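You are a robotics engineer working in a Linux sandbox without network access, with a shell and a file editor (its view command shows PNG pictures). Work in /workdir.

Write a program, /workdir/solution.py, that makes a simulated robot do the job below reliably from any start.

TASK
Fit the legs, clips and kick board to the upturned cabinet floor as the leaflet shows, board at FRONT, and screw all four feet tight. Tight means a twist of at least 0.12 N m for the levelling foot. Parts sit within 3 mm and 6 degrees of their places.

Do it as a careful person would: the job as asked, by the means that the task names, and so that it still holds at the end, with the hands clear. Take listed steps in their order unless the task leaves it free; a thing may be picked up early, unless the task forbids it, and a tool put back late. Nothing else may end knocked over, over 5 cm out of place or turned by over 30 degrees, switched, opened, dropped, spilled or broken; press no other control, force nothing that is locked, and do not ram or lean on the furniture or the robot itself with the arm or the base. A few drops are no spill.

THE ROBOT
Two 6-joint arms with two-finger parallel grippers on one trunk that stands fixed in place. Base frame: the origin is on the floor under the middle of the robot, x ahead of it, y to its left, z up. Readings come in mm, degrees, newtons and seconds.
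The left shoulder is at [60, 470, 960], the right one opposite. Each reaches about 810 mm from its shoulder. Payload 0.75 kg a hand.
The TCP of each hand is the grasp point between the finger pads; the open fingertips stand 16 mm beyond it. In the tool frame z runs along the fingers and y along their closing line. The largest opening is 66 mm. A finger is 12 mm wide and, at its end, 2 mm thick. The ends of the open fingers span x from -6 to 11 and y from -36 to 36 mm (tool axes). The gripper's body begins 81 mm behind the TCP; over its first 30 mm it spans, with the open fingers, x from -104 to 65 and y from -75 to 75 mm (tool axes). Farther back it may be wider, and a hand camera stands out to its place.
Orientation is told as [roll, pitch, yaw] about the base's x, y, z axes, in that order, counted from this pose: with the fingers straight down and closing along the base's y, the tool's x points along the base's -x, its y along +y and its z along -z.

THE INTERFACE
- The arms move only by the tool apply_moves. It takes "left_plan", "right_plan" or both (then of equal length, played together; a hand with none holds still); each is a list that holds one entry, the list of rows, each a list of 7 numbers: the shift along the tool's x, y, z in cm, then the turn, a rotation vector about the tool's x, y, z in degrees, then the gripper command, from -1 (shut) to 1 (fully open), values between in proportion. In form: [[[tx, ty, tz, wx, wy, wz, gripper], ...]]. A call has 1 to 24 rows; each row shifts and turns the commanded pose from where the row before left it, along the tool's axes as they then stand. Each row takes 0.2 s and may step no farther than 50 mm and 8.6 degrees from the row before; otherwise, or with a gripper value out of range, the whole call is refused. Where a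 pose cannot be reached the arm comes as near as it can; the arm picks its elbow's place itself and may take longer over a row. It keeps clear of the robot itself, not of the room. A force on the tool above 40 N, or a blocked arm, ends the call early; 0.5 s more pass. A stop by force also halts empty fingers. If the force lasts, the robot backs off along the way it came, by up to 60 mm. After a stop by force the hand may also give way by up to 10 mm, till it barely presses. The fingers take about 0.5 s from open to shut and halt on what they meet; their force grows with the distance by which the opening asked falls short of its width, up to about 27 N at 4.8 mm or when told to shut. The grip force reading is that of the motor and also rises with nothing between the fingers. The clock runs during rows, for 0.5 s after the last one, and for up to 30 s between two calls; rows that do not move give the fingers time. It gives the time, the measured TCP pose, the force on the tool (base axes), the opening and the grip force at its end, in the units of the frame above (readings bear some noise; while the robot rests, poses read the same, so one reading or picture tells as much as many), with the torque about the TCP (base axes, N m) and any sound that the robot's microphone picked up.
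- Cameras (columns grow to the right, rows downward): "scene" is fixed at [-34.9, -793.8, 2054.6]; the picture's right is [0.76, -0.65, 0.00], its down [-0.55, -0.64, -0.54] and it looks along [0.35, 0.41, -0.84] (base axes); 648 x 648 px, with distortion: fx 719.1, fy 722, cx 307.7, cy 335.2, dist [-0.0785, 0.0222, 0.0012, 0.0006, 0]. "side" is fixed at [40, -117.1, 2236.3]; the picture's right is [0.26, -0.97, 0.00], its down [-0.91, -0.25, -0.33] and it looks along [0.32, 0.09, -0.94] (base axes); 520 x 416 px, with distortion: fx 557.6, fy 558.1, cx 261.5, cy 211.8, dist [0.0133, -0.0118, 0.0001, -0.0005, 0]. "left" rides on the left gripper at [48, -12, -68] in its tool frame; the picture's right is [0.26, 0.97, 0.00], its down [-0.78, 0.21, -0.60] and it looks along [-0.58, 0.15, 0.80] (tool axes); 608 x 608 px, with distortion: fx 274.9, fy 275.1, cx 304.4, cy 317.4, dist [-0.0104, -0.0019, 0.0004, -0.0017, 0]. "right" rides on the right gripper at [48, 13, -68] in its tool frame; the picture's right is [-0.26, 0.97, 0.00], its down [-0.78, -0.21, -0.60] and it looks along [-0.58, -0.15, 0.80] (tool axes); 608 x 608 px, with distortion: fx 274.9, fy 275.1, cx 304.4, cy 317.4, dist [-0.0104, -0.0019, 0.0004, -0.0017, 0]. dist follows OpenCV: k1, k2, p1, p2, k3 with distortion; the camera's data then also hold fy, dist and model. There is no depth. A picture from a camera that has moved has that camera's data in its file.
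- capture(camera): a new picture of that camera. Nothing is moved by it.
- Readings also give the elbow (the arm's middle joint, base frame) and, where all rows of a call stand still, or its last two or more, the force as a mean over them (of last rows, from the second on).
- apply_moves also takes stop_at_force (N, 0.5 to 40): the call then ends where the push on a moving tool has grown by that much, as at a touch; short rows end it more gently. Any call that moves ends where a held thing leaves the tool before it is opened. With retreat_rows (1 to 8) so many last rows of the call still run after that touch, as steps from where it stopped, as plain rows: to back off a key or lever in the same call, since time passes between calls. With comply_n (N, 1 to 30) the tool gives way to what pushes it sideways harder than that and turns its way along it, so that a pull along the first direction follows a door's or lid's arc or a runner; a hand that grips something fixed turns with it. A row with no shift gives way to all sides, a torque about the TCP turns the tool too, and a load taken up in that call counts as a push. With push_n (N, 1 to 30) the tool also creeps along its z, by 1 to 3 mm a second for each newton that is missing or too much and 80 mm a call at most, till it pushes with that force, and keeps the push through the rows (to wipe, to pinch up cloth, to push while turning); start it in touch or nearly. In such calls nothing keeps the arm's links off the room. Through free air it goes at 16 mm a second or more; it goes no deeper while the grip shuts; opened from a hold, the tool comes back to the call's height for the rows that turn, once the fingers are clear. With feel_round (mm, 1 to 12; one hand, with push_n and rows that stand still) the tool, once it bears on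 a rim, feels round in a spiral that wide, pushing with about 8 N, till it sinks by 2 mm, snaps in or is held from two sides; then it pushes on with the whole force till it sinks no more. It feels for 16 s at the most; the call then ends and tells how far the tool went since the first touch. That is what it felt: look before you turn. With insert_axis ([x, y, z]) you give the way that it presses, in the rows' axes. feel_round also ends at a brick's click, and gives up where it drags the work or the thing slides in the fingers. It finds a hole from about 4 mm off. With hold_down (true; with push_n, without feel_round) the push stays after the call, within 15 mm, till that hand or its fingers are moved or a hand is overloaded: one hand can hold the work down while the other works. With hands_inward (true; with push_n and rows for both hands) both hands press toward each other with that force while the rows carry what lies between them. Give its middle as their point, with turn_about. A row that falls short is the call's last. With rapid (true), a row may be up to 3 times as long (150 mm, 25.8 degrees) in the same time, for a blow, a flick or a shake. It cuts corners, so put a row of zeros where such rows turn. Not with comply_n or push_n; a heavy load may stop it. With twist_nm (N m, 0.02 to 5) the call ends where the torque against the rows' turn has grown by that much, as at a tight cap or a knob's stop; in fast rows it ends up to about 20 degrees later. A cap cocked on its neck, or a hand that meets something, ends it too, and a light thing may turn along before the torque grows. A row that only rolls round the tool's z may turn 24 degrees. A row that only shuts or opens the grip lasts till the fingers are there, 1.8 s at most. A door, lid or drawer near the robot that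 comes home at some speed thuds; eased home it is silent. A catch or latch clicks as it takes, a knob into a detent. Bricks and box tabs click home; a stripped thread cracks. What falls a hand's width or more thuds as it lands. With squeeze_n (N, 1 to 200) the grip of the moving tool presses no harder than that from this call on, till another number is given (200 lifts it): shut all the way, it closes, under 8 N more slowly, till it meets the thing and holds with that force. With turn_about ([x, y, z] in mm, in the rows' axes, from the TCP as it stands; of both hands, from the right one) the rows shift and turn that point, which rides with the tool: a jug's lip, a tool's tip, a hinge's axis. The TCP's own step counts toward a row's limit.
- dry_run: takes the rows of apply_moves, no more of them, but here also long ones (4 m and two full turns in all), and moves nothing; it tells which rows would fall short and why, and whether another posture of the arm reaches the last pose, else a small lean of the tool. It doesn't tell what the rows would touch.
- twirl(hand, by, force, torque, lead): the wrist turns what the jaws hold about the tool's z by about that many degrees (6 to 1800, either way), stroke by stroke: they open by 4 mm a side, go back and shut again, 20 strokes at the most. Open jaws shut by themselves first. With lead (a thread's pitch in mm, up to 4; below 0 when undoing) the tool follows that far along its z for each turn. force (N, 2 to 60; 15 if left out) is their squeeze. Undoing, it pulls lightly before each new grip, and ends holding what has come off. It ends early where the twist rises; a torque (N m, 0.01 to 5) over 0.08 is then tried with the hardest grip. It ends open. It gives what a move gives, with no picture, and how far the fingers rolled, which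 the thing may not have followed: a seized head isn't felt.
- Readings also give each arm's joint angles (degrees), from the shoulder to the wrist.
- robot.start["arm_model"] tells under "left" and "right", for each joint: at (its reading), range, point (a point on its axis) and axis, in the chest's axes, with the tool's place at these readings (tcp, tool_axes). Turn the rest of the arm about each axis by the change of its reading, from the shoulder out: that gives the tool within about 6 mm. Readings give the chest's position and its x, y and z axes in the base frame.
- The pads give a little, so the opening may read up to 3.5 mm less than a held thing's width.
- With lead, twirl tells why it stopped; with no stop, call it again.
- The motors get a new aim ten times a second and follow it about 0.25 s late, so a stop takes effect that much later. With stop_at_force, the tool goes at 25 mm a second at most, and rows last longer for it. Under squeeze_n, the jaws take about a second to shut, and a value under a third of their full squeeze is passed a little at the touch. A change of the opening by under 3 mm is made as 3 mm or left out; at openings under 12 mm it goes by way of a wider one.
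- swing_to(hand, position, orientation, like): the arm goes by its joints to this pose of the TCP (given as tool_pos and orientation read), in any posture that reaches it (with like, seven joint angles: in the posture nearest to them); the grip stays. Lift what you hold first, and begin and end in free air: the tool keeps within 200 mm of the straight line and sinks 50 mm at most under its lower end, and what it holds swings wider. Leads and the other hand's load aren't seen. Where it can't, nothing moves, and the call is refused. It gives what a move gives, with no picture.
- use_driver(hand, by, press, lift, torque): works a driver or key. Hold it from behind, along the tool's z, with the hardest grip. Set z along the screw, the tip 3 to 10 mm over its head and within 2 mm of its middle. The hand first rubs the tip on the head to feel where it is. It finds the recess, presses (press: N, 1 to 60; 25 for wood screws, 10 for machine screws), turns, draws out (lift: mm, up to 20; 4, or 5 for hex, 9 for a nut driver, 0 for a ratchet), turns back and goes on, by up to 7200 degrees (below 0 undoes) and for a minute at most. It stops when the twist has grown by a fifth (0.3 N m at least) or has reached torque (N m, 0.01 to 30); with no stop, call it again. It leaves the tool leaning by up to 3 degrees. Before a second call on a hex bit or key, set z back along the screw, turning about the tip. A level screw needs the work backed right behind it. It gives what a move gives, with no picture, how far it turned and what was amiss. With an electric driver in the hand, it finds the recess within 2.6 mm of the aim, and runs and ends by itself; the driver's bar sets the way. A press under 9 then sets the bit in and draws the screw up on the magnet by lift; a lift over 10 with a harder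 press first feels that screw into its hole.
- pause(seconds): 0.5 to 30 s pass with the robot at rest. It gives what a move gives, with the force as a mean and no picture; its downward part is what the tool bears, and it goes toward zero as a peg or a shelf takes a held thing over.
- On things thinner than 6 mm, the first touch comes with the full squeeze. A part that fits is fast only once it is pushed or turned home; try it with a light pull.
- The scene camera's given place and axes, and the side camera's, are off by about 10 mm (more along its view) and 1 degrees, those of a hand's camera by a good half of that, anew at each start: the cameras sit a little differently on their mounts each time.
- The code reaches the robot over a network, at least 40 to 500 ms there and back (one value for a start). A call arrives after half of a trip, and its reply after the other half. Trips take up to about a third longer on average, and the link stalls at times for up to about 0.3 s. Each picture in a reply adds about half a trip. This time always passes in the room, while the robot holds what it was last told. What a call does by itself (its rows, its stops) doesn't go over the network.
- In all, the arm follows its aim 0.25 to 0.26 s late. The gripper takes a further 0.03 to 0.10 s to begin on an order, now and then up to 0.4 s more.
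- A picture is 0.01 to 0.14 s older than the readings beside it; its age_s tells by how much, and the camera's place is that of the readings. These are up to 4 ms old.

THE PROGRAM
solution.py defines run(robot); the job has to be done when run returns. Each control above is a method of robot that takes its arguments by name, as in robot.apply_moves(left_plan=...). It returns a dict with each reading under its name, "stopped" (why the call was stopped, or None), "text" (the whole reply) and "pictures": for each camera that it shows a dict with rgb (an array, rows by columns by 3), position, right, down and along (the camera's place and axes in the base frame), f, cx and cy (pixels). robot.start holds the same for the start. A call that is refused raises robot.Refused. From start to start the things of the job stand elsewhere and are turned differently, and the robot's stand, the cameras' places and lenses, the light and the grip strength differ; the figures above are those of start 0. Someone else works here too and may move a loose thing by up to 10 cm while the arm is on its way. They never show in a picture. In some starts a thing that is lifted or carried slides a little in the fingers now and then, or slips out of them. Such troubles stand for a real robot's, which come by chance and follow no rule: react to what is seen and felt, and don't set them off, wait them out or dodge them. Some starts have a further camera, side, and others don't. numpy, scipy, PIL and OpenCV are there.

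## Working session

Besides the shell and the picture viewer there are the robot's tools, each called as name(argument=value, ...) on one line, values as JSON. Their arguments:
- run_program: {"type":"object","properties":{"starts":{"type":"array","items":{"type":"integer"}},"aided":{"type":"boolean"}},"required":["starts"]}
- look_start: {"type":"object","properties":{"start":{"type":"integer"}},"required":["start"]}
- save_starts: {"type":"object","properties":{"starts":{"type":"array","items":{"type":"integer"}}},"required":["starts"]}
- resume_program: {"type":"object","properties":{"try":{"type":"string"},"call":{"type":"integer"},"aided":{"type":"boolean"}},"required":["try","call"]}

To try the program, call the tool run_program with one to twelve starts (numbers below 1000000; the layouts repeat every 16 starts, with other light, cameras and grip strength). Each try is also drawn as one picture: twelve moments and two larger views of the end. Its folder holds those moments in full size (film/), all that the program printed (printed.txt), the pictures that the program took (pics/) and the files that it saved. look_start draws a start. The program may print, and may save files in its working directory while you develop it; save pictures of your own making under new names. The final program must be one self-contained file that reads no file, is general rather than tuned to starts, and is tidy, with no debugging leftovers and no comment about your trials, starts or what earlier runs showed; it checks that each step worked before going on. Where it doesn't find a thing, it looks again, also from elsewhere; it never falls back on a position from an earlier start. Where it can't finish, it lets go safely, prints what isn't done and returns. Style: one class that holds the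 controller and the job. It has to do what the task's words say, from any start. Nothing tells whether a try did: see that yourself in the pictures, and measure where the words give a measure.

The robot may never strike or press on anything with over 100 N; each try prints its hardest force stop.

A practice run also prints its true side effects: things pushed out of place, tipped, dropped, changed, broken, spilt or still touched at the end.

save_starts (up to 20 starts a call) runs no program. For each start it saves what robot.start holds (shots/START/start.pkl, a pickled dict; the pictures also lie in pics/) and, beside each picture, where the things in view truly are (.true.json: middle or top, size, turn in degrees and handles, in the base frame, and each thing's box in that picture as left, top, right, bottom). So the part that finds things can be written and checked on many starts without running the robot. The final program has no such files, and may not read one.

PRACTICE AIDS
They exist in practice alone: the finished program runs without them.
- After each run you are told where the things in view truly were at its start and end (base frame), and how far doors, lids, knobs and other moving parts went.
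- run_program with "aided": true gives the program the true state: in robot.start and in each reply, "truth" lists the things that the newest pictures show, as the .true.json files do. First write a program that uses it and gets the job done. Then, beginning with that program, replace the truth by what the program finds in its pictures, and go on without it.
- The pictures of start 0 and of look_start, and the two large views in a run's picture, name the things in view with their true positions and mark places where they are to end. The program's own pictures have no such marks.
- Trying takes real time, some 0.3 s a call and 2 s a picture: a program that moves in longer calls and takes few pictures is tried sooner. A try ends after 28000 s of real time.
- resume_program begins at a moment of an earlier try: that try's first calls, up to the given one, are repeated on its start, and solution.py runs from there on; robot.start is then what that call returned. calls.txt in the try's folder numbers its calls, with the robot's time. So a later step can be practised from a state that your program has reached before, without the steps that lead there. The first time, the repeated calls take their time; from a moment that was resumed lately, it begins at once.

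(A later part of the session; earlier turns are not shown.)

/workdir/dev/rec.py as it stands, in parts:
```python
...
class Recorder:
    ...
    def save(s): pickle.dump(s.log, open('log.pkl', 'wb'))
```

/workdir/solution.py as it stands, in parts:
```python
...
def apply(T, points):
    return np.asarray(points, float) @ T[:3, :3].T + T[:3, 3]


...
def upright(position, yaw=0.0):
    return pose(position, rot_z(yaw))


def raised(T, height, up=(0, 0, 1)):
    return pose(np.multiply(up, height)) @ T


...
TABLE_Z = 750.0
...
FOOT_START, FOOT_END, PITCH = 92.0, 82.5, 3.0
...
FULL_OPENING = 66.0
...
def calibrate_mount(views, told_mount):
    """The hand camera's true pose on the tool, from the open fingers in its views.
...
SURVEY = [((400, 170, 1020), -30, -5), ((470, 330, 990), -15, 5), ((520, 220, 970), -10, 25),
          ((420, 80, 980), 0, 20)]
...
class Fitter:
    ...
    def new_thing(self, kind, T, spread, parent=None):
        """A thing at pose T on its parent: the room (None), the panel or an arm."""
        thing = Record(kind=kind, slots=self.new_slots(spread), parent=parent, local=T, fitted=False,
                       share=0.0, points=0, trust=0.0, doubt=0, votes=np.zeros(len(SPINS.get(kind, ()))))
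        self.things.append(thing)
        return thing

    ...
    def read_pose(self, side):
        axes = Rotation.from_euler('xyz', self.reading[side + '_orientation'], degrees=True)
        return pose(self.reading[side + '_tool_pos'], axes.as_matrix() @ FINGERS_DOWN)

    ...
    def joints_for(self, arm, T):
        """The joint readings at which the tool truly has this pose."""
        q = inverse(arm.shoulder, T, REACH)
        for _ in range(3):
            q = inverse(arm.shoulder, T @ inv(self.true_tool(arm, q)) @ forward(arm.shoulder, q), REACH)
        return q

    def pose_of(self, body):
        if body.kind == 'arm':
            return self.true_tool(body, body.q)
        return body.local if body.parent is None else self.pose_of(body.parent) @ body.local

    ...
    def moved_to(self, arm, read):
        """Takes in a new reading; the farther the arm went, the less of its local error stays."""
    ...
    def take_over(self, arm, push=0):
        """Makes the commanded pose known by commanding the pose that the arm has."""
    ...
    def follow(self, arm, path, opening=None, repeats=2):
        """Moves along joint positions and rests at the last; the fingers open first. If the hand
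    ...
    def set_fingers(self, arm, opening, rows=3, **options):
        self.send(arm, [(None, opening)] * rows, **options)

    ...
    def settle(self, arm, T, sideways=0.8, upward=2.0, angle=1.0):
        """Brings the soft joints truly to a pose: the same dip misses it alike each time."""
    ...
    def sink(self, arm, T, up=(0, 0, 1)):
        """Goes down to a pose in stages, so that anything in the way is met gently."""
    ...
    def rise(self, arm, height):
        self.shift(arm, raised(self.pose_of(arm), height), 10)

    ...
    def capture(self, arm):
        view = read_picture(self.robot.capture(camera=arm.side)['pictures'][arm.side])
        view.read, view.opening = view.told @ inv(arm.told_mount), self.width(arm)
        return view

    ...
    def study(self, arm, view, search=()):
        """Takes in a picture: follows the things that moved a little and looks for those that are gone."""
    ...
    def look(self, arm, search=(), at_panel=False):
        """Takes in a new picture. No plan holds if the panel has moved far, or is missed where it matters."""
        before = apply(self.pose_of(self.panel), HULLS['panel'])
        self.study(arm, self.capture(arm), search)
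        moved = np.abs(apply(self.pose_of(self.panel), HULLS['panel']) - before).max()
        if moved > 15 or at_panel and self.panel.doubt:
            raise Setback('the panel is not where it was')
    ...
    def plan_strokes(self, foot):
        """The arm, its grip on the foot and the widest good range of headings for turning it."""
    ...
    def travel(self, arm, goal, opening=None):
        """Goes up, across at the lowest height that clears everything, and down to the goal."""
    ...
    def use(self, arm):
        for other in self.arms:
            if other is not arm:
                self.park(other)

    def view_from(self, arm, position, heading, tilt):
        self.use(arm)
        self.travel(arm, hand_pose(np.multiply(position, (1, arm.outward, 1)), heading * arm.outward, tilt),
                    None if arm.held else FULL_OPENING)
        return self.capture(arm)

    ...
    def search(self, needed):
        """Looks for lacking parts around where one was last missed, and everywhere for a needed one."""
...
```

run_program(starts=[2024,2025,2026,2027], aided=false)

```text
start 2024: the program ran to its end; ended at 1944 s after 819 calls; force stops 2, the hardest at 40 N; side effects: none; picture: runs/047_start2024/film.png
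truly, at the start (base frame, mm): cabinet floor panel middle [559.0, 4.0, 769.0], turned -94.0 degrees; cabinet leg middle [429.0, -200.0, 793.0], turned -93.0 degrees; cabinet leg middle [405.0, -283.0, 793.0], turned -88.0 degrees; cabinet leg middle [500.0, -216.0, 793.0], turned -83.0 degrees; cabinet leg middle [500.0, -320.0, 793.0], turned -94.0 degrees; kick board clip middle [415.0, 302.0, 757.0], turned -76.0 degrees; kick board clip middle [572.0, 323.0, 757.0], turned -120.0 degrees; oak kick board middle [516.0, 209.0, 804.0], turned 177.0 degrees; levelling foot middle [591.0, -204.0, 768.0], turned -101.0 degrees; levelling foot middle [592.0, -297.0, 768.0], turned -97.0 degrees; levelling foot middle [665.0, -215.0, 768.0], turned -90.0 degrees; levelling foot middle [776.0, -282.0, 768.0], turned -117.0 degrees; board rest middle [516.0, 216.0, 763.0], turned 177.0 degrees; bearing ring middle [430.0, 425.0, 754.0], turned -90.0 degrees
truly, at the end (base frame, mm): cabinet floor panel middle [559.0, 4.0, 769.0], turned -94.0 degrees; cabinet leg middle [493.0, -97.0, 815.0], turned -95.0 degrees; cabinet leg middle [639.0, -107.0, 815.0], turned -94.0 degrees; cabinet leg middle [509.0, 113.0, 815.0], turned -95.0 degrees; cabinet leg middle [655.0, 102.0, 815.0], turned -94.0 degrees; kick board clip middle [497.0, 114.0, 799.0], turned -94.0 degrees; kick board clip middle [482.0, -96.0, 799.0], turned -94.0 degrees; oak kick board middle [455.0, 11.0, 814.0], turned -94.0 degrees; levelling foot middle [639.0, -107.0, 850.0], turned -76.0 degrees; levelling foot middle [655.0, 102.0, 850.0], turned -103.0 degrees; levelling foot middle [509.0, 113.0, 850.0], turned -88.0 degrees; levelling foot middle [493.0, -97.0, 850.0], turned -112.0 degrees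; bearing ring middle [430.0, 425.0, 754.0], turned -90.0 degrees; bearing ring middle [430.0, 510.0, 754.0], turned -90.0 degrees; faucet cartridge middle [518.0, 510.0, 782.0], turned -90.0 degrees; cartridge nut middle [520.0, 425.0, 759.0], turned -90.0 degrees
All parts are in place and all feet are tight.

start 2025: the program ran to its end; ended at 1931 s after 758 calls; force stops 6, the hardest at 40 N; side effects: none; picture: runs/047_start2025/film.png
truly, at the start (base frame, mm): cabinet floor panel middle [564.0, -10.0, 769.0], turned -82.0 degrees; cabinet leg middle [374.0, -103.0, 793.0], turned -80.0 degrees; cabinet leg middle [370.0, -196.0, 793.0], turned -85.0 degrees; cabinet leg middle [466.0, -225.0, 793.0], turned -97.0 degrees; cabinet leg middle [450.0, -316.0, 793.0], turned -81.0 degrees; kick board clip middle [501.0, 294.0, 757.0], turned -89.0 degrees; kick board clip middle [633.0, 309.0, 757.0], turned -99.0 degrees; oak kick board middle [509.0, 213.0, 804.0], turned 178.0 degrees; levelling foot middle [553.0, -218.0, 768.0], turned -96.0 degrees; levelling foot middle [589.0, -290.0, 768.0], turned -90.0 degrees; levelling foot middle [648.0, -221.0, 768.0], turned -89.0 degrees; levelling foot middle [675.0, -316.0, 768.0], turned -72.0 degrees; board rest middle [509.0, 220.0, 763.0], turned 178.0 degrees
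truly, at the end (base frame, mm): cabinet floor panel middle [562.0, -12.0, 769.0], turned -82.0 degrees; cabinet leg middle [635.0, 104.0, 815.0], turned -82.0 degrees; cabinet leg middle [663.0, -105.0, 815.0], turned -82.0 degrees; cabinet leg middle [518.0, -124.0, 815.0], turned -82.0 degrees; cabinet leg middle [490.0, 84.0, 815.0], turned -81.0 degrees; kick board clip middle [479.0, 82.0, 799.0], turned -82.0 degrees; kick board clip middle [507.0, -126.0, 799.0], turned -82.0 degrees; oak kick board middle [458.0, -26.0, 814.0], turned -82.0 degrees; levelling foot middle [490.0, 84.0, 850.0], turned -106.0 degrees; levelling foot middle [663.0, -105.0, 850.0], turned -111.0 degrees; levelling foot middle [518.0, -124.0, 850.0], turned -80.0 degrees; levelling foot middle [635.0, 104.0, 850.0], turned -73.0 degrees; bearing ring middle [430.0, 510.0, 754.0], turned -90.0 degrees; faucet cartridge middle [518.0, 510.0, 782.0], turned -90.0 degrees; cartridge nut middle [520.0, 425.0, 759.0], turned -90.0 degrees; board rest middle [509.0, 222.0, 763.0], turned 177.0 degrees
All parts are in place and all feet are tight.

start 2026: the program ran to its end; ended at 1877 s after 731 calls; force stops 0; side effects: none; picture: runs/047_start2026/film.png
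truly, at the start (base frame, mm): cabinet floor panel middle [538.0, 47.0, 769.0], turned -87.0 degrees; cabinet leg middle [372.0, -175.0, 793.0], turned -85.0 degrees; cabinet leg middle [420.0, -250.0, 793.0], turned -95.0 degrees; cabinet leg middle [435.0, -176.0, 793.0], turned -89.0 degrees; cabinet leg middle [513.0, -153.0, 793.0], turned -84.0 degrees; kick board clip middle [388.0, 358.0, 757.0], turned -82.0 degrees; kick board clip middle [514.0, 345.0, 757.0], turned -77.0 degrees; oak kick board middle [497.0, 251.0, 804.0], turned -179.0 degrees; levelling foot middle [580.0, -149.0, 768.0], turned -86.0 degrees; levelling foot middle [584.0, -264.0, 768.0], turned -102.0 degrees; levelling foot middle [710.0, -157.0, 768.0], turned -83.0 degrees; levelling foot middle [663.0, -235.0, 768.0], turned -96.0 degrees; board rest middle [497.0, 257.0, 763.0], turned -179.0 degrees
truly, at the end (base frame, mm): cabinet floor panel middle [538.0, 46.0, 769.0], turned -87.0 degrees; cabinet leg middle [620.0, 156.0, 815.0], turned 2.0 degrees; cabinet leg middle [632.0, -54.0, 815.0], turned -87.0 degrees; cabinet leg middle [475.0, 148.0, 815.0], turned 3.0 degrees; cabinet leg middle [486.0, -62.0, 815.0], turned -87.0 degrees; kick board clip middle [463.0, 147.0, 799.0], turned -86.0 degrees; kick board clip middle [475.0, -62.0, 799.0], turned -86.0 degrees; oak kick board middle [435.0, 40.0, 814.0], turned -86.0 degrees; levelling foot middle [475.0, 148.0, 850.0], turned -111.0 degrees; levelling foot middle [620.0, 156.0, 850.0], turned -121.0 degrees; levelling foot middle [486.0, -62.0, 850.0], turned -91.0 degrees; levelling foot middle [632.0, -54.0, 850.0], turned -103.0 degrees; bearing ring middle [430.0, 475.0, 754.0], turned -90.0 degrees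; bearing ring middle [430.0, 560.0, 754.0], turned -90.0 degrees; cartridge nut middle [520.0, 475.0, 759.0], turned -90.0 degrees; faucet cartridge middle [518.0, 560.0, 782.0], turned -90.0 degrees
Setback with the front left clip: the front left clip does not sit right.
All parts are in place and all feet are tight.

start 2027: the program ran to its end; ended at 1859 s after 784 calls; force stops 0; side effects: none; picture: runs/047_start2027/film.png
truly, at the start (base frame, mm): cabinet floor panel middle [520.0, -9.0, 769.0], turned -87.0 degrees; cabinet leg middle [407.0, -224.0, 793.0], turned -86.0 degrees; cabinet leg middle [417.0, -328.0, 793.0], turned -92.0 degrees; cabinet leg middle [479.0, -208.0, 793.0], turned -94.0 degrees; cabinet leg middle [508.0, -304.0, 793.0], turned -107.0 degrees; kick board clip middle [419.0, 286.0, 757.0], turned -97.0 degrees; kick board clip middle [560.0, 321.0, 757.0], turned -59.0 degrees; oak kick board middle [565.0, 208.0, 804.0], turned -174.0 degrees; levelling foot middle [574.0, -209.0, 768.0], turned -88.0 degrees; levelling foot middle [578.0, -320.0, 768.0], turned -89.0 degrees; levelling foot middle [695.0, -209.0, 768.0], turned -83.0 degrees; levelling foot middle [722.0, -295.0, 768.0], turned -61.0 degrees; board rest middle [565.0, 214.0, 763.0], turned -174.0 degrees; bearing ring middle [430.0, 425.0, 754.0], turned -90.0 degrees
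truly, at the end (base frame, mm): cabinet floor panel middle [520.0, -9.0, 769.0], turned -87.0 degrees; cabinet leg middle [602.0, 100.0, 815.0], turned 3.0 degrees; cabinet leg middle [456.0, 92.0, 815.0], turned -88.0 degrees; cabinet leg middle [614.0, -109.0, 815.0], turned -86.0 degrees; cabinet leg middle [469.0, -118.0, 815.0], turned -87.0 degrees; kick board clip middle [445.0, 91.0, 799.0], turned -87.0 degrees; kick board clip middle [457.0, -119.0, 799.0], turned -86.0 degrees; oak kick board middle [416.0, -16.0, 814.0], turned -87.0 degrees; levelling foot middle [614.0, -109.0, 850.0], turned -81.0 degrees; levelling foot middle [602.0, 100.0, 850.0], turned -100.0 degrees; levelling foot middle [469.0, -118.0, 850.0], turned -102.0 degrees; levelling foot middle [456.0, 92.0, 850.0], turned -40.0 degrees; bearing ring middle [430.0, 425.0, 754.0], turned -90.0 degrees; bearing ring middle [430.0, 510.0, 754.0], turned -90.0 degrees; faucet cartridge middle [518.0, 510.0, 782.0], turned -90.0 degrees; cartridge nut middle [520.0, 425.0, 759.0], turned -90.0 degrees
Setback with the front board: the front board does not sit right.
All parts are in place and all feet are tight.
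```

```bash
cd /workdir && cat > /tmp/m047.txt <<'E'
2024|559 4 -94|493 -97 -95 639 -107 -94 509 113 -95 655 102 -94|497 114 -94 482 -96 -94|455 11 -94
2025|562 -12 -82|635 104 -82 663 -105 -82 518 -124 -82 490 84 -81|479 82 -82 507 -126 -82|458 -26 -82
2026|538 46 -87|620 156 2 632 -54 -87 475 148 3 486 -62 -87|463 147 -86 475 -62 -86|435 40 -86
2027|520 -9 -87|602 100 3 456 92 -88 614 -109 -86 469 -118 -87|445 91 -87 457 -119 -86|416 -16 -87
E
python3 dev/measure.py /tmp/m047.txt
python3 - <<'E'
import glob
from PIL import Image, ImageDraw
W=400
out=Image.new('RGB',(4*W,W))
for k,d in enumerate(sorted(glob.glob('runs/047_start20*'))):
    p=sorted(f for f in glob.glob(d+'/pics/*') if f.endswith(('.png','.jpg')))
    im=Image.open(p[-1]).convert('RGB').resize((W,W)); ImageDraw.Draw(im).text((4,4),d[-4:],fill=(255,255,0))
    out.paste(im,(k%4*W,k//4*W))
out.save('v/end047.png')
E
cat dev/undo.py; ls -d runs/02[0-3]*; for d in runs/021* runs/022*; do echo == $d; grep -iE 'undo|squeeze|break' $d/printed.txt | tail -30 | cut -c1-200; grep -n 'RUNNING, TIGHTENING' $d/solution.py; done | head -100
```

```text
2024 legs 0.6 mm 0.7 deg; clips 0.4 mm +0.3 deg 0.5 mm +0.3 deg ; board [-0.3 -0.7] = 0.7 mm +0.3 deg
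2025 legs 0.5 mm 1.3 deg; clips 0.7 mm +0.3 deg 0.6 mm +0.3 deg ; board [-0.6  0.1] = 0.6 mm +0.3 deg
2026 legs 0.5 mm 1.1 deg; clips 0.2 mm +0.9 deg 0.9 mm +0.9 deg ; board [ 0.6 -0.5] = 0.8 mm +0.9 deg
2027 legs 0.5 mm 1.4 deg; clips 0.6 mm -0.4 deg 0.6 mm +0.6 deg ; board [-0.4 -0.3] = 0.5 mm -0.4 deg

# ---- development: how firmly does a tightened foot hold?
def work(self):
    for step in [s for s in self.steps if s.kind == 'foot'][::-1][:2]:
        foot, plan = step.thing, self.plan_strokes(step.thing)
        arm, axis = plan.arm, step.place[:2, 3]
        def tool(turned):
            return upright(apply(self.pose_of(self.panel), (*axis, foot.local[2, 3])), plan.first - turned) @ plan.grip
        def stroke(start, end, pace):
            return [self.joints_for(arm, tool(a)) for a in np.linspace(start, end, int(abs(end - start) / pace) + 2)[1:]]
        def tell(name):
            self.look(arm); p = self.pose_of(foot)[:2, 3]
            t = min((t for t in R.truth if 'foot' in t['name']), key=lambda t: np.linalg.norm(np.array(t['centre'][:2]) - p))
            print(step.name, name, t['centre'], t['yaw'], [t['yaw'] for t in R.truth if 'floor' in t['name'] or 'panel' in t['name']])
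        self.use(arm); self.travel(arm, raised(tool(45), 30), FULL_OPENING); self.look(arm)
        self.sink(arm, raised(tool(45), 3)); tell('before')
        for squeeze in ((11, 1, 2, 3, -8, -8, -8, -8, -8, -8, 3, 4, 5, 6) if 'right' in step.name else (-14, -14, 3, 4, 5, 6, 7, 8)):
            self.settle(arm, tool(45), 1.5, 1.8, 3)
            self.set_fingers(arm, 0, 12, squeeze_n=abs(squeeze))
            w, g = self.width(arm), self.reading[arm.side + '_grasp_force']
            end = 15 if squeeze > 0 else 75; self.follow(arm, stroke(45, end, 4), push=1.5)
            tq = self.reading[arm.side + '_ft_torque']
            self.follow(arm, stroke(end, 45, 8), FULL_OPENING)
            tell(f'squeeze {squeeze} width {w} grip {g} tz {tq[2]}')
        self.rise(arm, 40)
Fitter.work = work
runs/020_start42
runs/020_start43
runs/020_start44
runs/020_start45
runs/020_start46
runs/020_start47
runs/020_start48
runs/020_start49
runs/020_start50
runs/020_start51
runs/020_start52
runs/020_start53
runs/021_start53
runs/022_start53
runs/023_start54
runs/023_start55
runs/023_start56
runs/023_start57
runs/023_start58
runs/023_start59
runs/023_start60
runs/023_start61
runs/023_start62
runs/023_start63
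runs/023_start64
runs/023_start65
== runs/021_start53
front right foot squeeze 1 width 51.4 grip 2.2 torque [0.25, -0.27, -0.06] [490.0, -75.0, 850.0] -110.0 [-85.0]
front right foot squeeze 2 width 51.8 grip 1.5 torque [-0.04, 0.15, -0.03] [490.0, -75.0, 850.0] -108.0 [-85.0]
front right foot squeeze 3 width 51.4 grip 2.7 torque [0.05, 0.01, -0.12] [490.0, -75.0, 850.0] -109.0 [-85.0]
front right foot squeeze 4 width 51.4 grip 3.2 torque [-0.11, 0.24, -0.19] [490.0, -75.0, 850.0] -99.0 [-85.0]
front right foot squeeze 6 width 50.4 grip 4.4 torque [0.14, -0.33, -0.1] [490.0, -75.0, 851.0] -71.0 [-85.0]
front right foot squeeze 8 width 50.4 grip 6.7 torque [-0.11, -0.03, 0.0] [490.0, -75.0, 851.0] -41.0 [-85.0]
front right foot squeeze 11 width 50.8 grip 10.1 torque [-0.18, 0.16, 0.01] [490.0, -75.0, 851.0] -12.0 [-85.0]
front left foot squeeze 1 width 48.6 grip 1.6 torque [0.14, -0.01, -0.08] [473.0, 134.0, 850.0] -82.0 [-85.0]
front left foot squeeze 2 width 50.4 grip 2.4 torque [0.17, 0.3, -0.01] [473.0, 134.0, 850.0] -82.0 [-85.0]
front left foot squeeze 3 width 50.8 grip 1.8 torque [0.15, 0.25, -0.04] [473.0, 134.0, 850.0] -81.0 [-85.0]
front left foot squeeze 4 width 50.4 grip 2.7 torque [0.11, 0.2, 0.03] [473.0, 134.0, 850.0] -79.0 [-85.0]
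front left foot squeeze 6 width 50.8 grip 4.6 torque [0.28, 0.17, -0.02] [473.0, 134.0, 850.0] -55.0 [-85.0]
front left foot squeeze 8 width 50.0 grip 8.1 torque [-0.29, -0.41, -0.08] [473.0, 134.0, 851.0] -26.0 [-85.0]
front left foot squeeze 11 width 50.8 grip 10.0 torque [-0.18, -0.2, -0.04] [473.0, 134.0, 851.0] 4.0 [-85.0]
rear right foot squeeze 1 width 51.4 grip 2.2 torque [-0.12, 0.23, 0.16] [636.0, -64.0, 850.0] -110.0 [-85.0]
rear right foot squeeze 2 width 51.1 grip 2.4 torque [-0.1, 0.05, 0.01] [636.0, -64.0, 850.0] -110.0 [-85.0]
rear right foot squeeze 3 width 51.4 grip 2.4 torque [0.06, 0.08, -0.03] [636.0, -64.0, 850.0] -110.0 [-85.0]
rear right foot squeeze 4 width 51.4 grip 3.0 torque [0.03, -0.31, -0.39] [636.0, -64.0, 850.0] -108.0 [-85.0]
rear right foot squeeze 6 width 50.8 grip 5.2 torque [0.09, 0.05, -0.02] [636.0, -64.0, 850.0] -80.0 [-85.0]
rear right foot squeeze 8 width 50.4 grip 8.1 torque [0.11, -0.13, -0.2] [636.0, -64.0, 851.0] -51.0 [-85.0]
rear right foot squeeze 11 width 50.0 grip 10.1 torque [-0.12, 0.12, 0.1] [636.0, -64.0, 851.0] -22.0 [-85.0]
calls 800 time 2039.0 undone ['front right foot'] failures 0
828:RUNNING, TIGHTENING, TIGHT = 8, 11, 0.2
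== runs/022_start53
front right foot squeeze 11 width 50.8 grip 9.4 tz -0.08 [490.0, -76.0, 850.0] -82.0 [-85.0]
front right foot squeeze 1 width 51.4 grip 2.2 tz -0.08 [490.0, -76.0, 851.0] -59.0 [-85.0]
front right foot squeeze 2 width 51.4 grip 3.4 tz 0.01 [490.0, -76.0, 851.0] -38.0 [-85.0]
front right foot squeeze 3 width 51.4 grip 2.9 tz -0.1 [490.0, -76.0, 851.0] -18.0 [-85.0]
front right foot squeeze -8 width 50.8 grip 6.6 tz 0.1 [490.0, -75.0, 851.0] -47.0 [-85.0]
front right foot squeeze -8 width 50.0 grip 7.8 tz 0.03 [490.0, -75.0, 850.0] -77.0 [-85.0]
front right foot squeeze -8 width 50.4 grip 6.5 tz 0.19 [490.0, -75.0, 850.0] -102.0 [-85.0]
front right foot squeeze -8 width 50.4 grip 8.0 tz 0.17 [490.0, -75.0, 850.0] -112.0 [-85.0]
front right foot squeeze -8 width 51.1 grip 7.3 tz 0.27 [490.0, -75.0, 850.0] -112.0 [-85.0]
front right foot squeeze -8 width 51.1 grip 6.8 tz 0.23 [490.0, -75.0, 850.0] -112.0 [-85.0]
front right foot squeeze 3 width 51.4 grip 3.3 tz -0.06 [490.0, -76.0, 850.0] -109.0 [-85.0]
front right foot squeeze 4 width 51.1 grip 4.9 tz -0.22 [490.0, -75.0, 850.0] -101.0 [-85.0]
front right foot squeeze 5 width 50.4 grip 5.1 tz 0.0 [490.0, -75.0, 850.0] -73.0 [-85.0]
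front right foot squeeze 6 width 50.4 grip 5.4 tz -0.1 [490.0, -75.0, 851.0] -43.0 [-85.0]
front left foot squeeze -14 width 50.0 grip 12.1 tz 0.35 [473.0, 134.0, 850.0] -84.0 [-85.0]
front left foot squeeze -14 width 50.0 grip 12.5 tz 0.42 [473.0, 134.0, 850.0] -84.0 [-85.0]
front left foot squeeze 3 width 50.4 grip 2.1 tz -0.21 [473.0, 134.0, 850.0] -82.0 [-85.0]
front left foot squeeze 4 width 50.4 grip 5.2 tz -0.09 [473.0, 134.0, 850.0] -58.0 [-85.0]
front left foot squeeze 5 width 50.8 grip 3.8 tz 0.0 [473.0, 134.0, 851.0] -28.0 [-85.0]
front left foot squeeze 6 width 50.4 grip 5.1 tz -0.08 [473.0, 134.0, 851.0] 0.0 [-85.0]
front left foot squeeze 7 width 50.8 grip 5.5 tz -0.06 [473.0, 134.0, 851.0] 30.0 [-85.0]
front left foot squeeze 8 width 50.8 grip 7.1 tz -0.05 [473.0, 134.0, 851.0] 58.0 [-85.0]
calls 793 time 2028.3 undone ['front right foot'] failures 0
828:RUNNING, TIGHTENING, TIGHT = 8, 11, 0.2
```

View /workdir/v/end047.png

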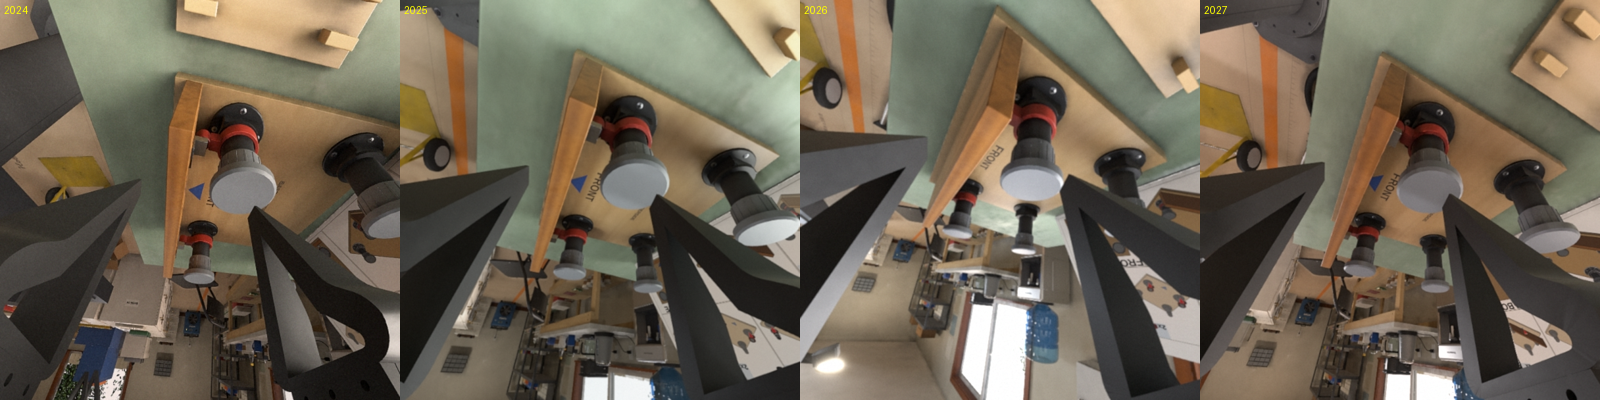

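```bash
cd /workdir && sed -n 855,905p solution.py; grep -n '    def ' solution.py | sed -n 1,200p | awk '{printf "%s ", $0; if (NR%3==0) print ""}' | tr -s ' ' | cut -c1-260; cat dev/bed2.py | head -60; tail -3 runs/047_start2027/calls.txt
```

```text
class Fitter:
    def __init__(self, robot):
        self.robot, self.reading = robot, robot.start
        self.covariance = np.zeros((0, 0))
        self.things, self.disproved, self.bare = [], [], np.zeros(GRID.shape[:2], np.uint8)
        self.lost_at = self.sought_at = MIDDLE
        self.surveyed = False
        self.arms = [self.new_arm(side) for side in ('left', 'right')]
        self.steps = [Record(kind=kind, name=' '.join(socket + (kind,)), place=seat(kind, socket), thing=None,
                             done=False, failures=0, tried=[]) for kind, socket in ORDER]

    # ------------------------------------------------------------ what is known

    def new_slots(self, spread):
        start = len(self.covariance)
        self.covariance = np.pad(self.covariance, (0, len(spread)))
        self.covariance[start:, start:] = np.diag(np.square(spread))
        return slice(start, start + len(spread))

    def new_arm(self, side):
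        start = self.robot.start
        shoulder = np.add(start['chest position'], start['arm_model'][side]['point'][1])
        mount = inv(self.read_pose(side)) @ read_picture(start['pictures'][side]).told
        return Record(kind='arm', side=side, shoulder=shoulder, slots=self.new_slots(ARM_SPREAD),
                      errors=np.zeros(len(ARM_SPREAD)), q=inverse(shoulder, self.read_pose(side)),
                      told_mount=mount, mount=mount, command=None, opening=FULL_OPENING, held=None,
                      trim=np.zeros(6), outward=np.sign(shoulder[1]), parked=False)

    def new_thing(self, kind, T, spread, parent=None):
        """A thing at pose T on its parent: the room (None), the panel or an arm."""
        thing = Record(kind=kind, slots=self.new_slots(spread), parent=parent, local=T, fitted=False,
                       share=0.0, points=0, trust=0.0, doubt=0, votes=np.zeros(len(SPINS.get(kind, ()))))
        self.things.append(thing)
        return thing

    def forget(self, thing):
        self.lost_at = self.pose_of(thing)[:2, 3]
        self.things = [other for other in self.things if other is not thing]

    def snapshot(self):
        return (self.covariance.copy(), list(self.things),
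                [(body, dict(vars(body))) for body in self.arms + self.things])

    def restore(self, snapshot):
        self.covariance, self.things = snapshot[0].copy(), list(snapshot[1])
        for body, fields in snapshot[2]:
            vars(body).update(fields)

    def knows(self, thing):
        return any(thing is other for other in self.things)

267: def crossings(radius): 663: def score(shifts): 856: def __init__(self, robot): 
868: def new_slots(self, spread): 874: def new_arm(self, side): 883: def new_thing(self, kind, T, spread, parent=None): 
890: def forget(self, thing): 894: def snapshot(self): 898: def restore(self, snapshot): 
903: def knows(self, thing): 906: def all_of(self, kind): 910: def panel(self): 
914: def board_step(self): 918: def clip_steps(self): 921: def read_pose(self, side): 
925: def true_tool(self, arm, q, errors=None): 931: def joints_for(self, arm, T): 938: def pose_of(self, body): 
943: def errors_of(self, body): 957: def errors_between(self, thing, other): 964: def nudge(self, change): 
970: def loosen(self, thing, spread, axes=None): 976: def sag(self, thing, depth): 982: def tip(self, board, angle): 
987: def pin(self, board): 996: def reparent(self, thing, parent): 1003: def turn(self, thing, angle): 
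1012: def constrain(self, thing, misses, spread, *others): 1025: def lay(self, thing, T, spread=0.1): 1030: def moved_to(self, arm, read): 
1043: def note(self, arm, reply): 1047: def width(self, arm): 1050: def slack(self, arm, q, sense=0, push=0): 
1057: def command_for(self, arm, aim): 1061: def take_over(self, arm, push=0): 1072: def send(self, arm, steps, halts=0, **options): 
1102: def check_grip(self, arm): 1109: def aims(self, arm, path, push=0): 1118: def follow(self, arm, path, opening=None, repeats=2): 
1129: def bear_on(self, arm, path, push, **options): 1137: def line(self, arm, start, goal, step=30): 1143: def arc(self, arm, start, goal): 
1151: def relax(self, arm): 1155: def set_fingers(self, arm, opening, rows=3, **options): 1158: def check_reach(self, arm, T): 
1162: def shift(self, arm, T, step=30): 1165: def miss(self, arm, T): 1171: def dip(self, arm, start, T): 
1178: def trim(self, arm, T): 1185: def settle(self, arm, T, sideways=0.8, upward=2.0, angle=1.0): 1197: def guide(self, arm, T): 
1205: def sink(self, arm, T, up=(0, 0, 1)): 1215: def rise(self, arm, height): 1218: def press(self, arm, T, force): 
1229: def capture(self, arm): 1234: def camera(self, arm): 1237: def scene(self, arm, things=None): 
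1241: def outline(self, arm, view, thing): 1247: def correct(self, arm, view, chosen): 1285: def fit(self, arm, view): 
1300: def seen(self, thing): 1303: def missed(self, thing): 1306: def merit(self, arm, view, thing, chance=0.6): 
1311: def best_turn(self, arm, view, thing): 1323: def floor(self): 1331: def try_seed(self, arm, view, kind, T): 
1367: def rating(self, arm, view, kind, T): 1374: def like_foot(self, arm, view, foot): 1380: def map_table(self, view, camera): 
1386: def find(self, arm, view, kinds): 1400: def suggested(self, arm, view, likeness, kind, stance): 1409: def candidates(self, arm, view, likeness, kind): 
1424: def may_have_fallen(self, kind, place): 1428: def may_stand(self, kind, T): 1437: def welcome(self, thing): 
1448: def reconsider(self, arm, view, prior, thing, gain, change): 1460: def possible_moves(self, arm, thing): 1480: def study(self, arm, view, search=()): 
1514: def look(self, arm, search=(), at_panel=False): 1523: def obstacles(self, without=None): 1528: def room(self, tools, opening, obstacles, load=()): 
1534: def strain(self, arm, tools, tilt): 1546: def grips_of(self, thing): 1549: def grip_costs(self, arm, thing, T, rough=False): 
1563: def family_costs(self, thing, T, rough=False): 1570: def table(self): 1579: def spots(self, thing): 
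1597: def is_free(self, thing, T, reserved=()): 1602: def plan_route(self, thing, goal, tried=()): 1628: def hold_costs(self, arm, places): 
1638: def best_like(self, arm, place): 1647: def plan_view(self, point, things): 1665: def plan_strokes(self, foot): 
1680: def travel(self, arm, goal, opening=None): 1699: def park(self, arm): 1704: def use(self, arm): 
1709: def view_from(self, arm, position, heading, tilt): 1715: def lacking(self): 1719: def survey(self): 
1739: def search(self, needed): 1741: def remoteness(arm, place): 1754: def approach(self, arm, thing, grip): 
1769: def grasp(self, arm, thing, grip): 1790: def lift(self, arm): 1794: def tool_at(self, arm, place, height): 
1798: def carry(self, arm, place, height): 1810: def release(self, arm, height=30): 1820: def land(self, arm, place, push, slack): 
1835: def set_down(self, arm, spot): 1846: def put_aside(self, arm): 1848: def remoteness(spot): 
1867: def offset(self, step, thing): 1873: def threaded(self, step, thing): 1878: def near_seat(self, board): 
1881: def choose(self, step): 1883: def rank(thing): 1898: def fetch(self, step): 
1918: def lower(self, arm, place, top, ahead, past): 1938: def in_place(self, step, thing): 1953: def inspect(self): 
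1976: def eyes_off(self): 1981: def put_in(self, step): 2005: def screw(self, step): 
2012: def tool(turned, lead=0.0): 2016: def stroke(start, end, pace, lead=0.0): 2056: def free(self, arm): 
2066: def let_down(self, arm): 2074: def clear_board(self): 2088: def do(self, step): 
2110: def assemble(self): 2122: def work(self): 

# ---- development: the board's pins are aimed beside the eyes, once or for a whole attempt
import glob
MODES = {1034: ((-1.3, 0, 2.1), 1), 1033: ((-1.3, 0, -2.1), 1), 1040: ((0, 2.7, 0), 1), 1028: ((-1.3, 0, 2.1), 8), 1029: ((0, -2.4, 1.2), 2), 1027: ((1.3, 0, 2.1), 1)}
def begin(robot):
    global R, MODE
    R = Recorder(robot)
    for path in glob.glob('/workdir/runs/037_*/cp_*[0-9]_front_left_clip.pkl'):
        n, d = pickle.load(open(path, 'rb'))
        if abs(d['reading']['time'] - robot.start['time']) < 3 and np.abs(np.subtract(d['reading']['left_tool_pos'], robot.start['left_tool_pos'])).max() < 1:
            f = Fitter.__new__(Fitter); R.n = n; f.__dict__.update(d); f.robot = R; MODE = list(MODES[int(path.split('start')[1][:4])])
            f.steps = [s for s in f.steps if s.kind != 'foot']
            log('resumed', path, MODE); return f
_lower = Fitter.lower
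def lower(self, arm, place, top, *a):
    global RETRIES
    keep = RETRIES
    if arm.held.kind == 'board' and top == 10 and MODE[1]:
        RETRIES = [MODE[0]] * MODE[1] + keep[MODE[1]:]; MODE[1] = 0
    try: return _lower(self, arm, place, top, *a)
    finally: RETRIES = keep
Fitter.lower = lower
_press = Fitter.press
def press(self, arm, T, force):
    left = _press(self, arm, T, force)
    tr = self.robot.capture(camera='scene').get('truth') or []
    log('      TRUE', force, [(t['name'][-5:], t['centre'], t['yaw'], t['tilt']) for t in tr if 'kick' in t['name']])
    return left
Fitter.press = press
782 1852.9 s apply_moves
783 1853.0 s capture
784 1858.8 s apply_moves
```

```bash
cd /workdir && python3 - <<'E'
import re
s=open('solution.py').read()
for n in ('survey','add','lay','look','plan_strokes','reparent','loosen','constrain','send','follow','set_fingers'):
    m=re.search(r'    def %s\(.*?(?=\n    def |\n    # ---)'%n,s,re.S)
    print(m.group(0) if m else ('NO '+n))
E
```

```text
    def survey(self):
        """Finds where each hand's camera truly sits, and what is on the table."""
        for arm in self.arms:
            self.take_over(arm)
        studied = []
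        for arm in self.arms:
            self.set_fingers(arm, FULL_OPENING)
            first = self.capture(arm)
            views = [self.view_from(arm, *place) for place in SURVEY]
            arm.mount = calibrate_mount(views + [first], arm.told_mount)
            for view in views:
                self.study(arm, view, self.lacking() or ['clip'])
                studied.append((arm, arm.q, view))
            self.moved_to(arm, self.read_pose(arm.side))
        self.bare[:] = 0
        for arm, q, view in studied:
            self.map_table(view, self.true_tool(arm, q) @ arm.mount)
        self.search(COUNTS)
        self.surveyed = True

NO add
    def lay(self, thing, T, spread=0.1):
        """Takes in that the thing rests at the height and tilt of this pose on its parent."""
        tilt = 0.002 if stands(T) else 0.03
        self.constrain(thing, lambda U: U[2] - T[2], (tilt, tilt, tilt, spread if stands(T) else 1.0))

    def look(self, arm, search=(), at_panel=False):
        """Takes in a new picture. No plan holds if the panel has moved far, or is missed where it matters."""
        before = apply(self.pose_of(self.panel), HULLS['panel'])
        self.study(arm, self.capture(arm), search)
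        moved = np.abs(apply(self.pose_of(self.panel), HULLS['panel']) - before).max()
        if moved > 15 or at_panel and self.panel.doubt:
            raise Setback('the panel is not where it was')
    def plan_strokes(self, foot):
        """The arm, its grip on the foot and the widest good range of headings for turning it."""
        axis = upright(apply(self.pose_of(self.panel), (*foot.local[:2, 3], FOOT_END)))
        best = Record(cost=np.inf)
        for arm in self.arms:
            costs = self.grip_costs(arm, foot, axis)
            for span in range(2, 15):
                windows = np.array([np.roll(costs, k, 0) for k in range(span + 1)])
                total = (windows.max(0) + windows.mean(0)) / 2 + 45 / span
                first, variant = np.unravel_index(np.argmin(total), total.shape)
                if total[first, variant] < best.cost:
                    best = Record(cost=total[first, variant], arm=arm, first=10 * first, span=10 * span,
                                  grip=PARTS['foot'].grips.poses[0, variant])
        return best

    def reparent(self, thing, parent):
        change = np.eye(len(self.covariance))
        change[thing.slots] = self.errors_between(thing, parent)
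        T = self.pose_of(thing)
        thing.parent, thing.local = parent, T if parent is None else inv(self.pose_of(parent)) @ T
        self.covariance = change @ self.covariance @ change.T

    def loosen(self, thing, spread, axes=None):
        """The thing may have moved by about this much, along level axes or the given ones."""
        T = self.pose_of(thing)
        turn = adjoint(inv(T) @ (upright(T[:3, 3], yaw_of(T)) if axes is None else axes))
        self.covariance[thing.slots, thing.slots] += turn @ np.diag(np.square(spread)) @ turn.T

    def constrain(self, thing, misses, spread, *others):
        """Takes in that these functions of the thing's pose on its parent, and of others' poses, are about zero."""
        poses = [body.local for body in (thing, *others)]
        now = np.array(misses(*poses))
        H = np.zeros((len(now), len(self.covariance)))
        for k, body in enumerate((thing, *others)):
            H[:, body.slots] = np.transpose([(misses(*poses[:k], poses[k] @ twist(step), *poses[k + 1:]) - now) / 0.01
                                             for step in 0.01 * np.eye(6)])
        P = self.covariance
        gain = P @ H.T @ np.linalg.inv(H @ P @ H.T + np.diag(np.square(spread)))
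        self.covariance = P - gain @ H @ P
        self.nudge(-gain @ now)

    def send(self, arm, steps, halts=0, **options):
        """Commands pairs of joint aims (None: as before) and finger opening; tells why, if the robot
        broke off. A stretched arm goes slowly, and goes on if its own friction reads as a force."""
        rows, owners, arm.parked = [], [], False
        for owner, (aim, opening) in enumerate(steps):
            start, goal = arm.command, arm.command if aim is None else self.command_for(arm, aim)
            step, pace = untwist(inv(start) @ goal), 49 if aim is None else np.interp(aim[2], (38, 62), (12, 49))
            count = int(max(np.linalg.norm(step[:3]) / pace, np.linalg.norm(step[3:]) / 8.5)) + 1
            for k in range(1, count + 1):
                T = between(start, goal, k / count)
                row = untwist(inv(arm.command) @ T) / (10, 10, 10, 1, 1, 1)
                rows.append(row.tolist() + [float(2 * opening / FULL_OPENING - 1)])
                owners.append(owner)
                arm.command, arm.opening = T, opening
        for k in range(0, len(rows), 24):
            self.note(arm, self.robot.apply_moves(**{arm.side + '_plan': [rows[k:k + 24]]}, **options))
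            stopped = self.reading['stopped'] or ''
            why = stopped or next((key for key in self.reading if 'out of reach' in key), '')
            if why:
                self.take_over(arm, 4 if 'torque grew' in stopped else 0)
            self.check_grip(arm)
            row = re.search(r'row (\d+)', stopped)
            if row and halts < 20 and ('left the tool' in stopped or 'force' in stopped and arm.q[2] < 58):
                return self.send(arm, steps[owners[max(k + int(row[1]) - 2, 0)]:], halts + 1, **options)
            if stopped and 'torque grew' not in stopped:
                raise Setback(stopped.split(';')[0])
            if why:
                return why
        return ''

    def follow(self, arm, path, opening=None, repeats=2):
        """Moves along joint positions and rests at the last; the fingers open first. If the hand
        ends far too low, the robot's commanded pose may not be the one that is known here."""
        opening = arm.opening if opening is None else opening
        aims = [arm.q + self.slack(arm, arm.q)] * 3 * (opening > arm.opening) + self.aims(arm, path)[0]
        aims += [None, path[-1] + self.slack(arm, path[-1])]
        self.send(arm, [(aim, opening) for aim in aims])
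        if repeats and self.miss(arm, self.true_tool(arm, path[-1]))[1] < -12:
            self.take_over(arm)
            self.follow(arm, path[-1:], opening, repeats - 1)

    def set_fingers(self, arm, opening, rows=3, **options):
        self.send(arm, [(None, opening)] * rows, **options)
```

```bash
cd /workdir && sed -n 1323,1366p solution.py | head -50; sed -n 1437,1447p solution.py; sed -n 1704,1718p solution.py; grep -n 'SEATED\b' solution.py | head -3; grep -n -A8 '^def seat' solution.py; grep -n -A4 '^SEATED' solution.py; grep -n '^TABLE_Z\|^PANEL_TOP\|FOOT_END *[=,]' solution.py | head; sed -n 1102,1108p solution.py
```

```text
    def floor(self):
        """The height of the table or the panel at each cell of the grid."""
        height = np.full(GRID.shape[:2], TABLE_Z)
        for panel in self.all_of('panel'):
            local = apply(inv(self.pose_of(panel)), np.dstack([GRID, height]))
            height[(np.abs(local[..., :2]) < BOUNDS['panel'].high[:2]).all(2)] += PANEL_TOP
        return height

    def try_seed(self, arm, view, kind, T):
        """Adds a thing near pose T if its outline fits the picture there; a first board has a rest."""
        before, board, fallen = self.snapshot(), kind == 'board', self.may_have_fallen(kind, T[:2, 3])
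        thing = self.new_thing(kind, inv(self.pose_of(arm)) @ T, (3, 7 if board else 3, 3, 5, 5, 4), arm)
        self.loosen(thing, (0, 0, 25, 0, 0, 0), facing(T[:3, 3], self.camera(arm)[:3, 3]))
        self.loosen(thing, np.multiply((3, 3, 0, 0, 0, 8), not stands(T)))
        self.reparent(thing, None)
        self.lay(thing, T, 6 if board else 0.05)
        new = [thing]
        if board and not self.all_of('rest'):
            new.append(self.new_thing('rest', pose((0, 0, -REST_HEIGHT)), (1, 2, 0.1, 0, 0, 0.5), thing))
            self.reparent(new[1], None)
            self.constrain(new[1], lambda U: [U[2, 3] - TABLE_Z], [0.1])
        prior = self.snapshot()
        self.correct(arm, view, new)
        turn = kind in SPINS and thing.points and thing.share > 0.25 and self.best_turn(arm, view, thing)
        if turn:
            turn += yaw_of(inv(T) @ thing.local)
            self.restore(prior)
            self.turn(thing, turn)
            self.correct(arm, view, new)
        for _ in range(2 * (fallen and thing.share > 0.3)):
            flat, merit = self.snapshot(), self.merit(arm, view, thing)
            self.loosen(thing, LEANING)
            self.correct(arm, view, [thing])
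            if self.merit(arm, view, thing) < merit + 0.15 * max(thing.points, 60):
                self.restore(flat)
                break
        found = self.pose_of(thing)
        needed = GOOD_FIT + 0.1 * sum(np.linalg.norm(found[:3, 3] - other[:3, 3]) < 20
                                      and found[:3, 2] @ other[:3, 2] > 0.8 for other in self.disproved)
        if thing.points >= 50 and thing.share > needed and (kind != 'foot' or self.like_foot(arm, view, thing)):
            thing.trust = thing.share
            return thing
        self.restore(before)

    def welcome(self, thing):
        """Lets a newly found thing replace the nearest one of its kind that was missed."""
        T = self.pose_of(thing)
        rivals = sorted(((np.linalg.norm(self.pose_of(other)[:2, 3] - T[:2, 3]), k, other)
                         for k, other in enumerate(self.all_of(thing.kind)) if other.doubt and not other.fitted))
        if rivals and (rivals[0][0] < 30 or len(self.all_of(thing.kind)) > COUNTS[thing.kind]):
            for child in self.things:
                if child.parent is rivals[0][2]:
                    child.parent = thing
            self.forget(rivals[0][2])

    def use(self, arm):
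        for other in self.arms:
            if other is not arm:
                self.park(other)

    def view_from(self, arm, position, heading, tilt):
        self.use(arm)
        self.travel(arm, hand_pose(np.multiply(position, (1, arm.outward, 1)), heading * arm.outward, tilt),
                    None if arm.held else FULL_OPENING)
        return self.capture(arm)

    def lacking(self):
        return [kind for kind, count in COUNTS.items()
                if sum(thing.fitted or not thing.doubt for thing in self.all_of(kind)) < count]

833:SEATED = dict(leg=(0.3, 0.3, 0.1, 0.3, 0.3, 1), clip=(0.6, 0.6, 0.1, 0.3, 0.3, 20),
1950:            self.constrain(thing, lambda T: untwist(inv(place) @ T), SEATED[step.kind])
438:def seat(kind, socket):
439-    """A part's pose on the panel when it has been put in its place."""
440-    if kind == 'board':
441-        return pose((SOCKETS['front', 'left'][0] - EYE - PIN, 0, PANEL_TOP))
442-    return pose((*SOCKETS[socket], dict(leg=SOCKET_FLOOR, clip=CLIP_SEAT, foot=FOOT_START)[kind]))
443-
444-
445-# A board that hangs by its pins tips outward, about a line through this point.
446-PIVOT = np.array([-7.75, 0, 26])
833:SEATED = dict(leg=(0.3, 0.3, 0.1, 0.3, 0.3, 1), clip=(0.6, 0.6, 0.1, 0.3, 0.3, 20),
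834-              board=(3, 5, 0.1, 0.5, 0.1, 3), foot=(0.5, 0.5, 3, 0.5, 0.5, 1000))
835-
836-# By how much a clip or the board may have moved while other parts were put in.
837-DISTURBED = dict(clip=(0.5, 0.5, 0.3, 0.5, 0.5, 5), board=(1.5, 1.5, 0.5, 0.3, 0.5, 0.5))
215:TABLE_Z = 750.0
216:PANEL_TOP, SOCKET_FLOOR, SOCKET_TOP, CLIP_SEAT = 18.0, 22.0, 38.0, 42.0
220:FOOT_START, FOOT_END, PITCH = 92.0, 82.5, 3.0
2036:            foot.local = raised(foot.local, -np.clip(foot.local[2, 3] - FOOT_END, 0, PITCH * angle / 360))
    def check_grip(self, arm):
        thing = arm.held
        if thing and self.width(arm) < PARTS[thing.kind].widths[0]:
            arm.held, thing.doubt = None, 1
            self.forget(thing)
            raise Setback(f'a {thing.kind} slipped out of the fingers')
```

```bash
cd /workdir && cat > dev/tight.py <<'E'

# ---- development: twist test on the feet as a finished try left them
def run(robot):
    self = Fitter(robot)
    for arm in self.arms:
        self.take_over(arm)
    truth = lambda: robot.capture(camera='scene').get('truth') or []
    PANEL = {2027: (520, -9, -87), 2012: (535, -12, -97), 2026: (538, 46, -87), 2019: (566, 49, -88)}
    seen = [t for t in robot.start.get('truth', []) + truth() if 'panel' in t['name']][0]
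    panel = self.new_thing('panel', upright((*seen['centre'][:2], TABLE_Z), seen['yaw'] + 90), (1, 1, 0.1, 0.05, 0.05, 0.5))
    panel.trust = 1.0
    for step in self.steps:
        T = raised(step.place, FOOT_END - FOOT_START) if step.kind == 'foot' else step.place
        step.thing = self.new_thing(step.kind, T, (0.5, 0.5, 0.3, 0.3, 0.3, 1), panel)
        step.thing.fitted, step.thing.trust, step.done = True, 1.0, True
    for arm in self.arms:
        self.set_fingers(arm, FULL_OPENING)
        first = self.capture(arm)
        views = [self.view_from(arm, np.add(p, (0, 0, 30)), h, t) for p, h, t in SURVEY]
        arm.mount = calibrate_mount(views + [first], arm.told_mount)
        for view in views:
            self.study(arm, view, ())
        self.moved_to(arm, self.read_pose(arm.side))
    for step in [s for s in self.steps if s.kind == 'foot']:
        foot, plan = step.thing, self.plan_strokes(step.thing)
        arm, axis = plan.arm, step.place[:2, 3]
        def tool(turned):
            return upright(apply(self.pose_of(self.panel), (*axis, FOOT_END)), plan.first - turned) @ plan.grip
        def stroke(start, end, pace):
            return [self.joints_for(arm, tool(a)) for a in np.linspace(start, end, int(abs(end - start) / pace) + 2)[1:]]
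        def tell(name):
            self.look(arm); p = self.pose_of(foot)[:2, 3]; tr = self.reading.get('truth') or []
            tr = tr + truth()
            t = min((t for t in tr if 'foot' in t['name']), key=lambda t: np.linalg.norm(np.array(t['centre'][:2]) - p))
            print(step.name, name, 'z', t['centre'][2], 'foot yaw', t['yaw'], 'panel', [t['yaw'] for t in tr if 'panel' in t['name']][:1], 'd', np.round(np.array(t['centre'][:2]) - p))
        mid = plan.span / 2
        self.use(arm); self.travel(arm, raised(tool(mid), 30), FULL_OPENING); self.look(arm)
        self.settle(arm, raised(tool(mid), 30), 2.5, 8, 2)
        self.sink(arm, raised(tool(mid), 3)); tell('before')
        for squeeze in (-14, 2, 3, 4, 6):
            self.settle(arm, tool(mid), 1.5, 1.8, 3)
            self.set_fingers(arm, 0, 12, squeeze_n=abs(squeeze))
            end = mid - 25 if squeeze > 0 else mid + 25
            self.follow(arm, stroke(mid, end, 4)); tq = self.reading[arm.side + '_ft_torque'][2]; g = self.reading[arm.side + '_grasp_force']
            self.follow(arm, stroke(end, mid, 8), FULL_OPENING)
            self.settle(arm, tool(mid), 1.5, 1.8, 3)
            self.follow(arm, stroke(mid, end, 4)); free = self.reading[arm.side + '_ft_torque'][2]
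            self.follow(arm, stroke(end, mid, 8))
            tell(f'{"tighten" if squeeze < 0 else "undo"} squeeze {abs(squeeze)} grip {g} twist {tq - free:+.2f}')
        self.rise(arm, 40)
E
cat solution_046.py dev/tight.py > solution.py && python3 -m py_compile solution.py && echo ok
```

```text
ok
```

resume_program(try="047_start2027", call=784, aided=true)

```text
start 2027: the program crashed; ended at 1859 s after 0 calls; force stops 0; side effects: none; picture: runs/048_start2027/film.png
truly, at the start (base frame, mm): cabinet floor panel middle [520.0, -9.0, 769.0], turned -87.0 degrees; cabinet leg middle [407.0, -224.0, 793.0], turned -86.0 degrees; cabinet leg middle [417.0, -328.0, 793.0], turned -92.0 degrees; cabinet leg middle [479.0, -208.0, 793.0], turned -94.0 degrees; cabinet leg middle [508.0, -304.0, 793.0], turned -107.0 degrees; kick board clip middle [419.0, 286.0, 757.0], turned -97.0 degrees; kick board clip middle [560.0, 321.0, 757.0], turned -59.0 degrees; oak kick board middle [565.0, 208.0, 804.0], turned -174.0 degrees; levelling foot middle [574.0, -209.0, 768.0], turned -88.0 degrees; levelling foot middle [578.0, -320.0, 768.0], turned -89.0 degrees; levelling foot middle [695.0, -209.0, 768.0], turned -83.0 degrees; levelling foot middle [722.0, -295.0, 768.0], turned -61.0 degrees; board rest middle [565.0, 214.0, 763.0], turned -174.0 degrees; bearing ring middle [430.0, 425.0, 754.0], turned -90.0 degrees
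truly, at the end (base frame, mm): cabinet floor panel middle [520.0, -9.0, 769.0], turned -87.0 degrees; cabinet leg middle [602.0, 100.0, 815.0], turned 3.0 degrees; cabinet leg middle [456.0, 92.0, 815.0], turned -88.0 degrees; cabinet leg middle [614.0, -109.0, 815.0], turned -86.0 degrees; cabinet leg middle [469.0, -118.0, 815.0], turned -87.0 degrees; kick board clip middle [445.0, 91.0, 799.0], turned -87.0 degrees; kick board clip middle [457.0, -119.0, 799.0], turned -86.0 degrees; oak kick board middle [416.0, -16.0, 814.0], turned -87.0 degrees; levelling foot middle [614.0, -109.0, 850.0], turned -81.0 degrees; levelling foot middle [602.0, 100.0, 850.0], turned -100.0 degrees; levelling foot middle [469.0, -118.0, 850.0], turned -102.0 degrees; levelling foot middle [456.0, 92.0, 850.0], turned -40.0 degrees; bearing ring middle [430.0, 425.0, 754.0], turned -90.0 degrees; bearing ring middle [430.0, 510.0, 754.0], turned -90.0 degrees; faucet cartridge middle [518.0, 510.0, 782.0], turned -90.0 degrees; cartridge nut middle [520.0, 425.0, 759.0], turned -90.0 degrees
Traceback (most recent call last):
  File "solution.py", line 2144, in run
    self = Fitter(robot)
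  File "solution.py", line 862, in __init__
    self.arms = [self.new_arm(side) for side in ('left', 'right')]
                 ~~~~~~~~~~~~^^^^^^
  File "solution.py", line 877, in new_arm
    mount = inv(self.read_pose(side)) @ read_picture(start['pictures'][side]).told
                                                     ~~~~~~~~~~~~~~~~~^^^^^^
KeyError: 'left'
```

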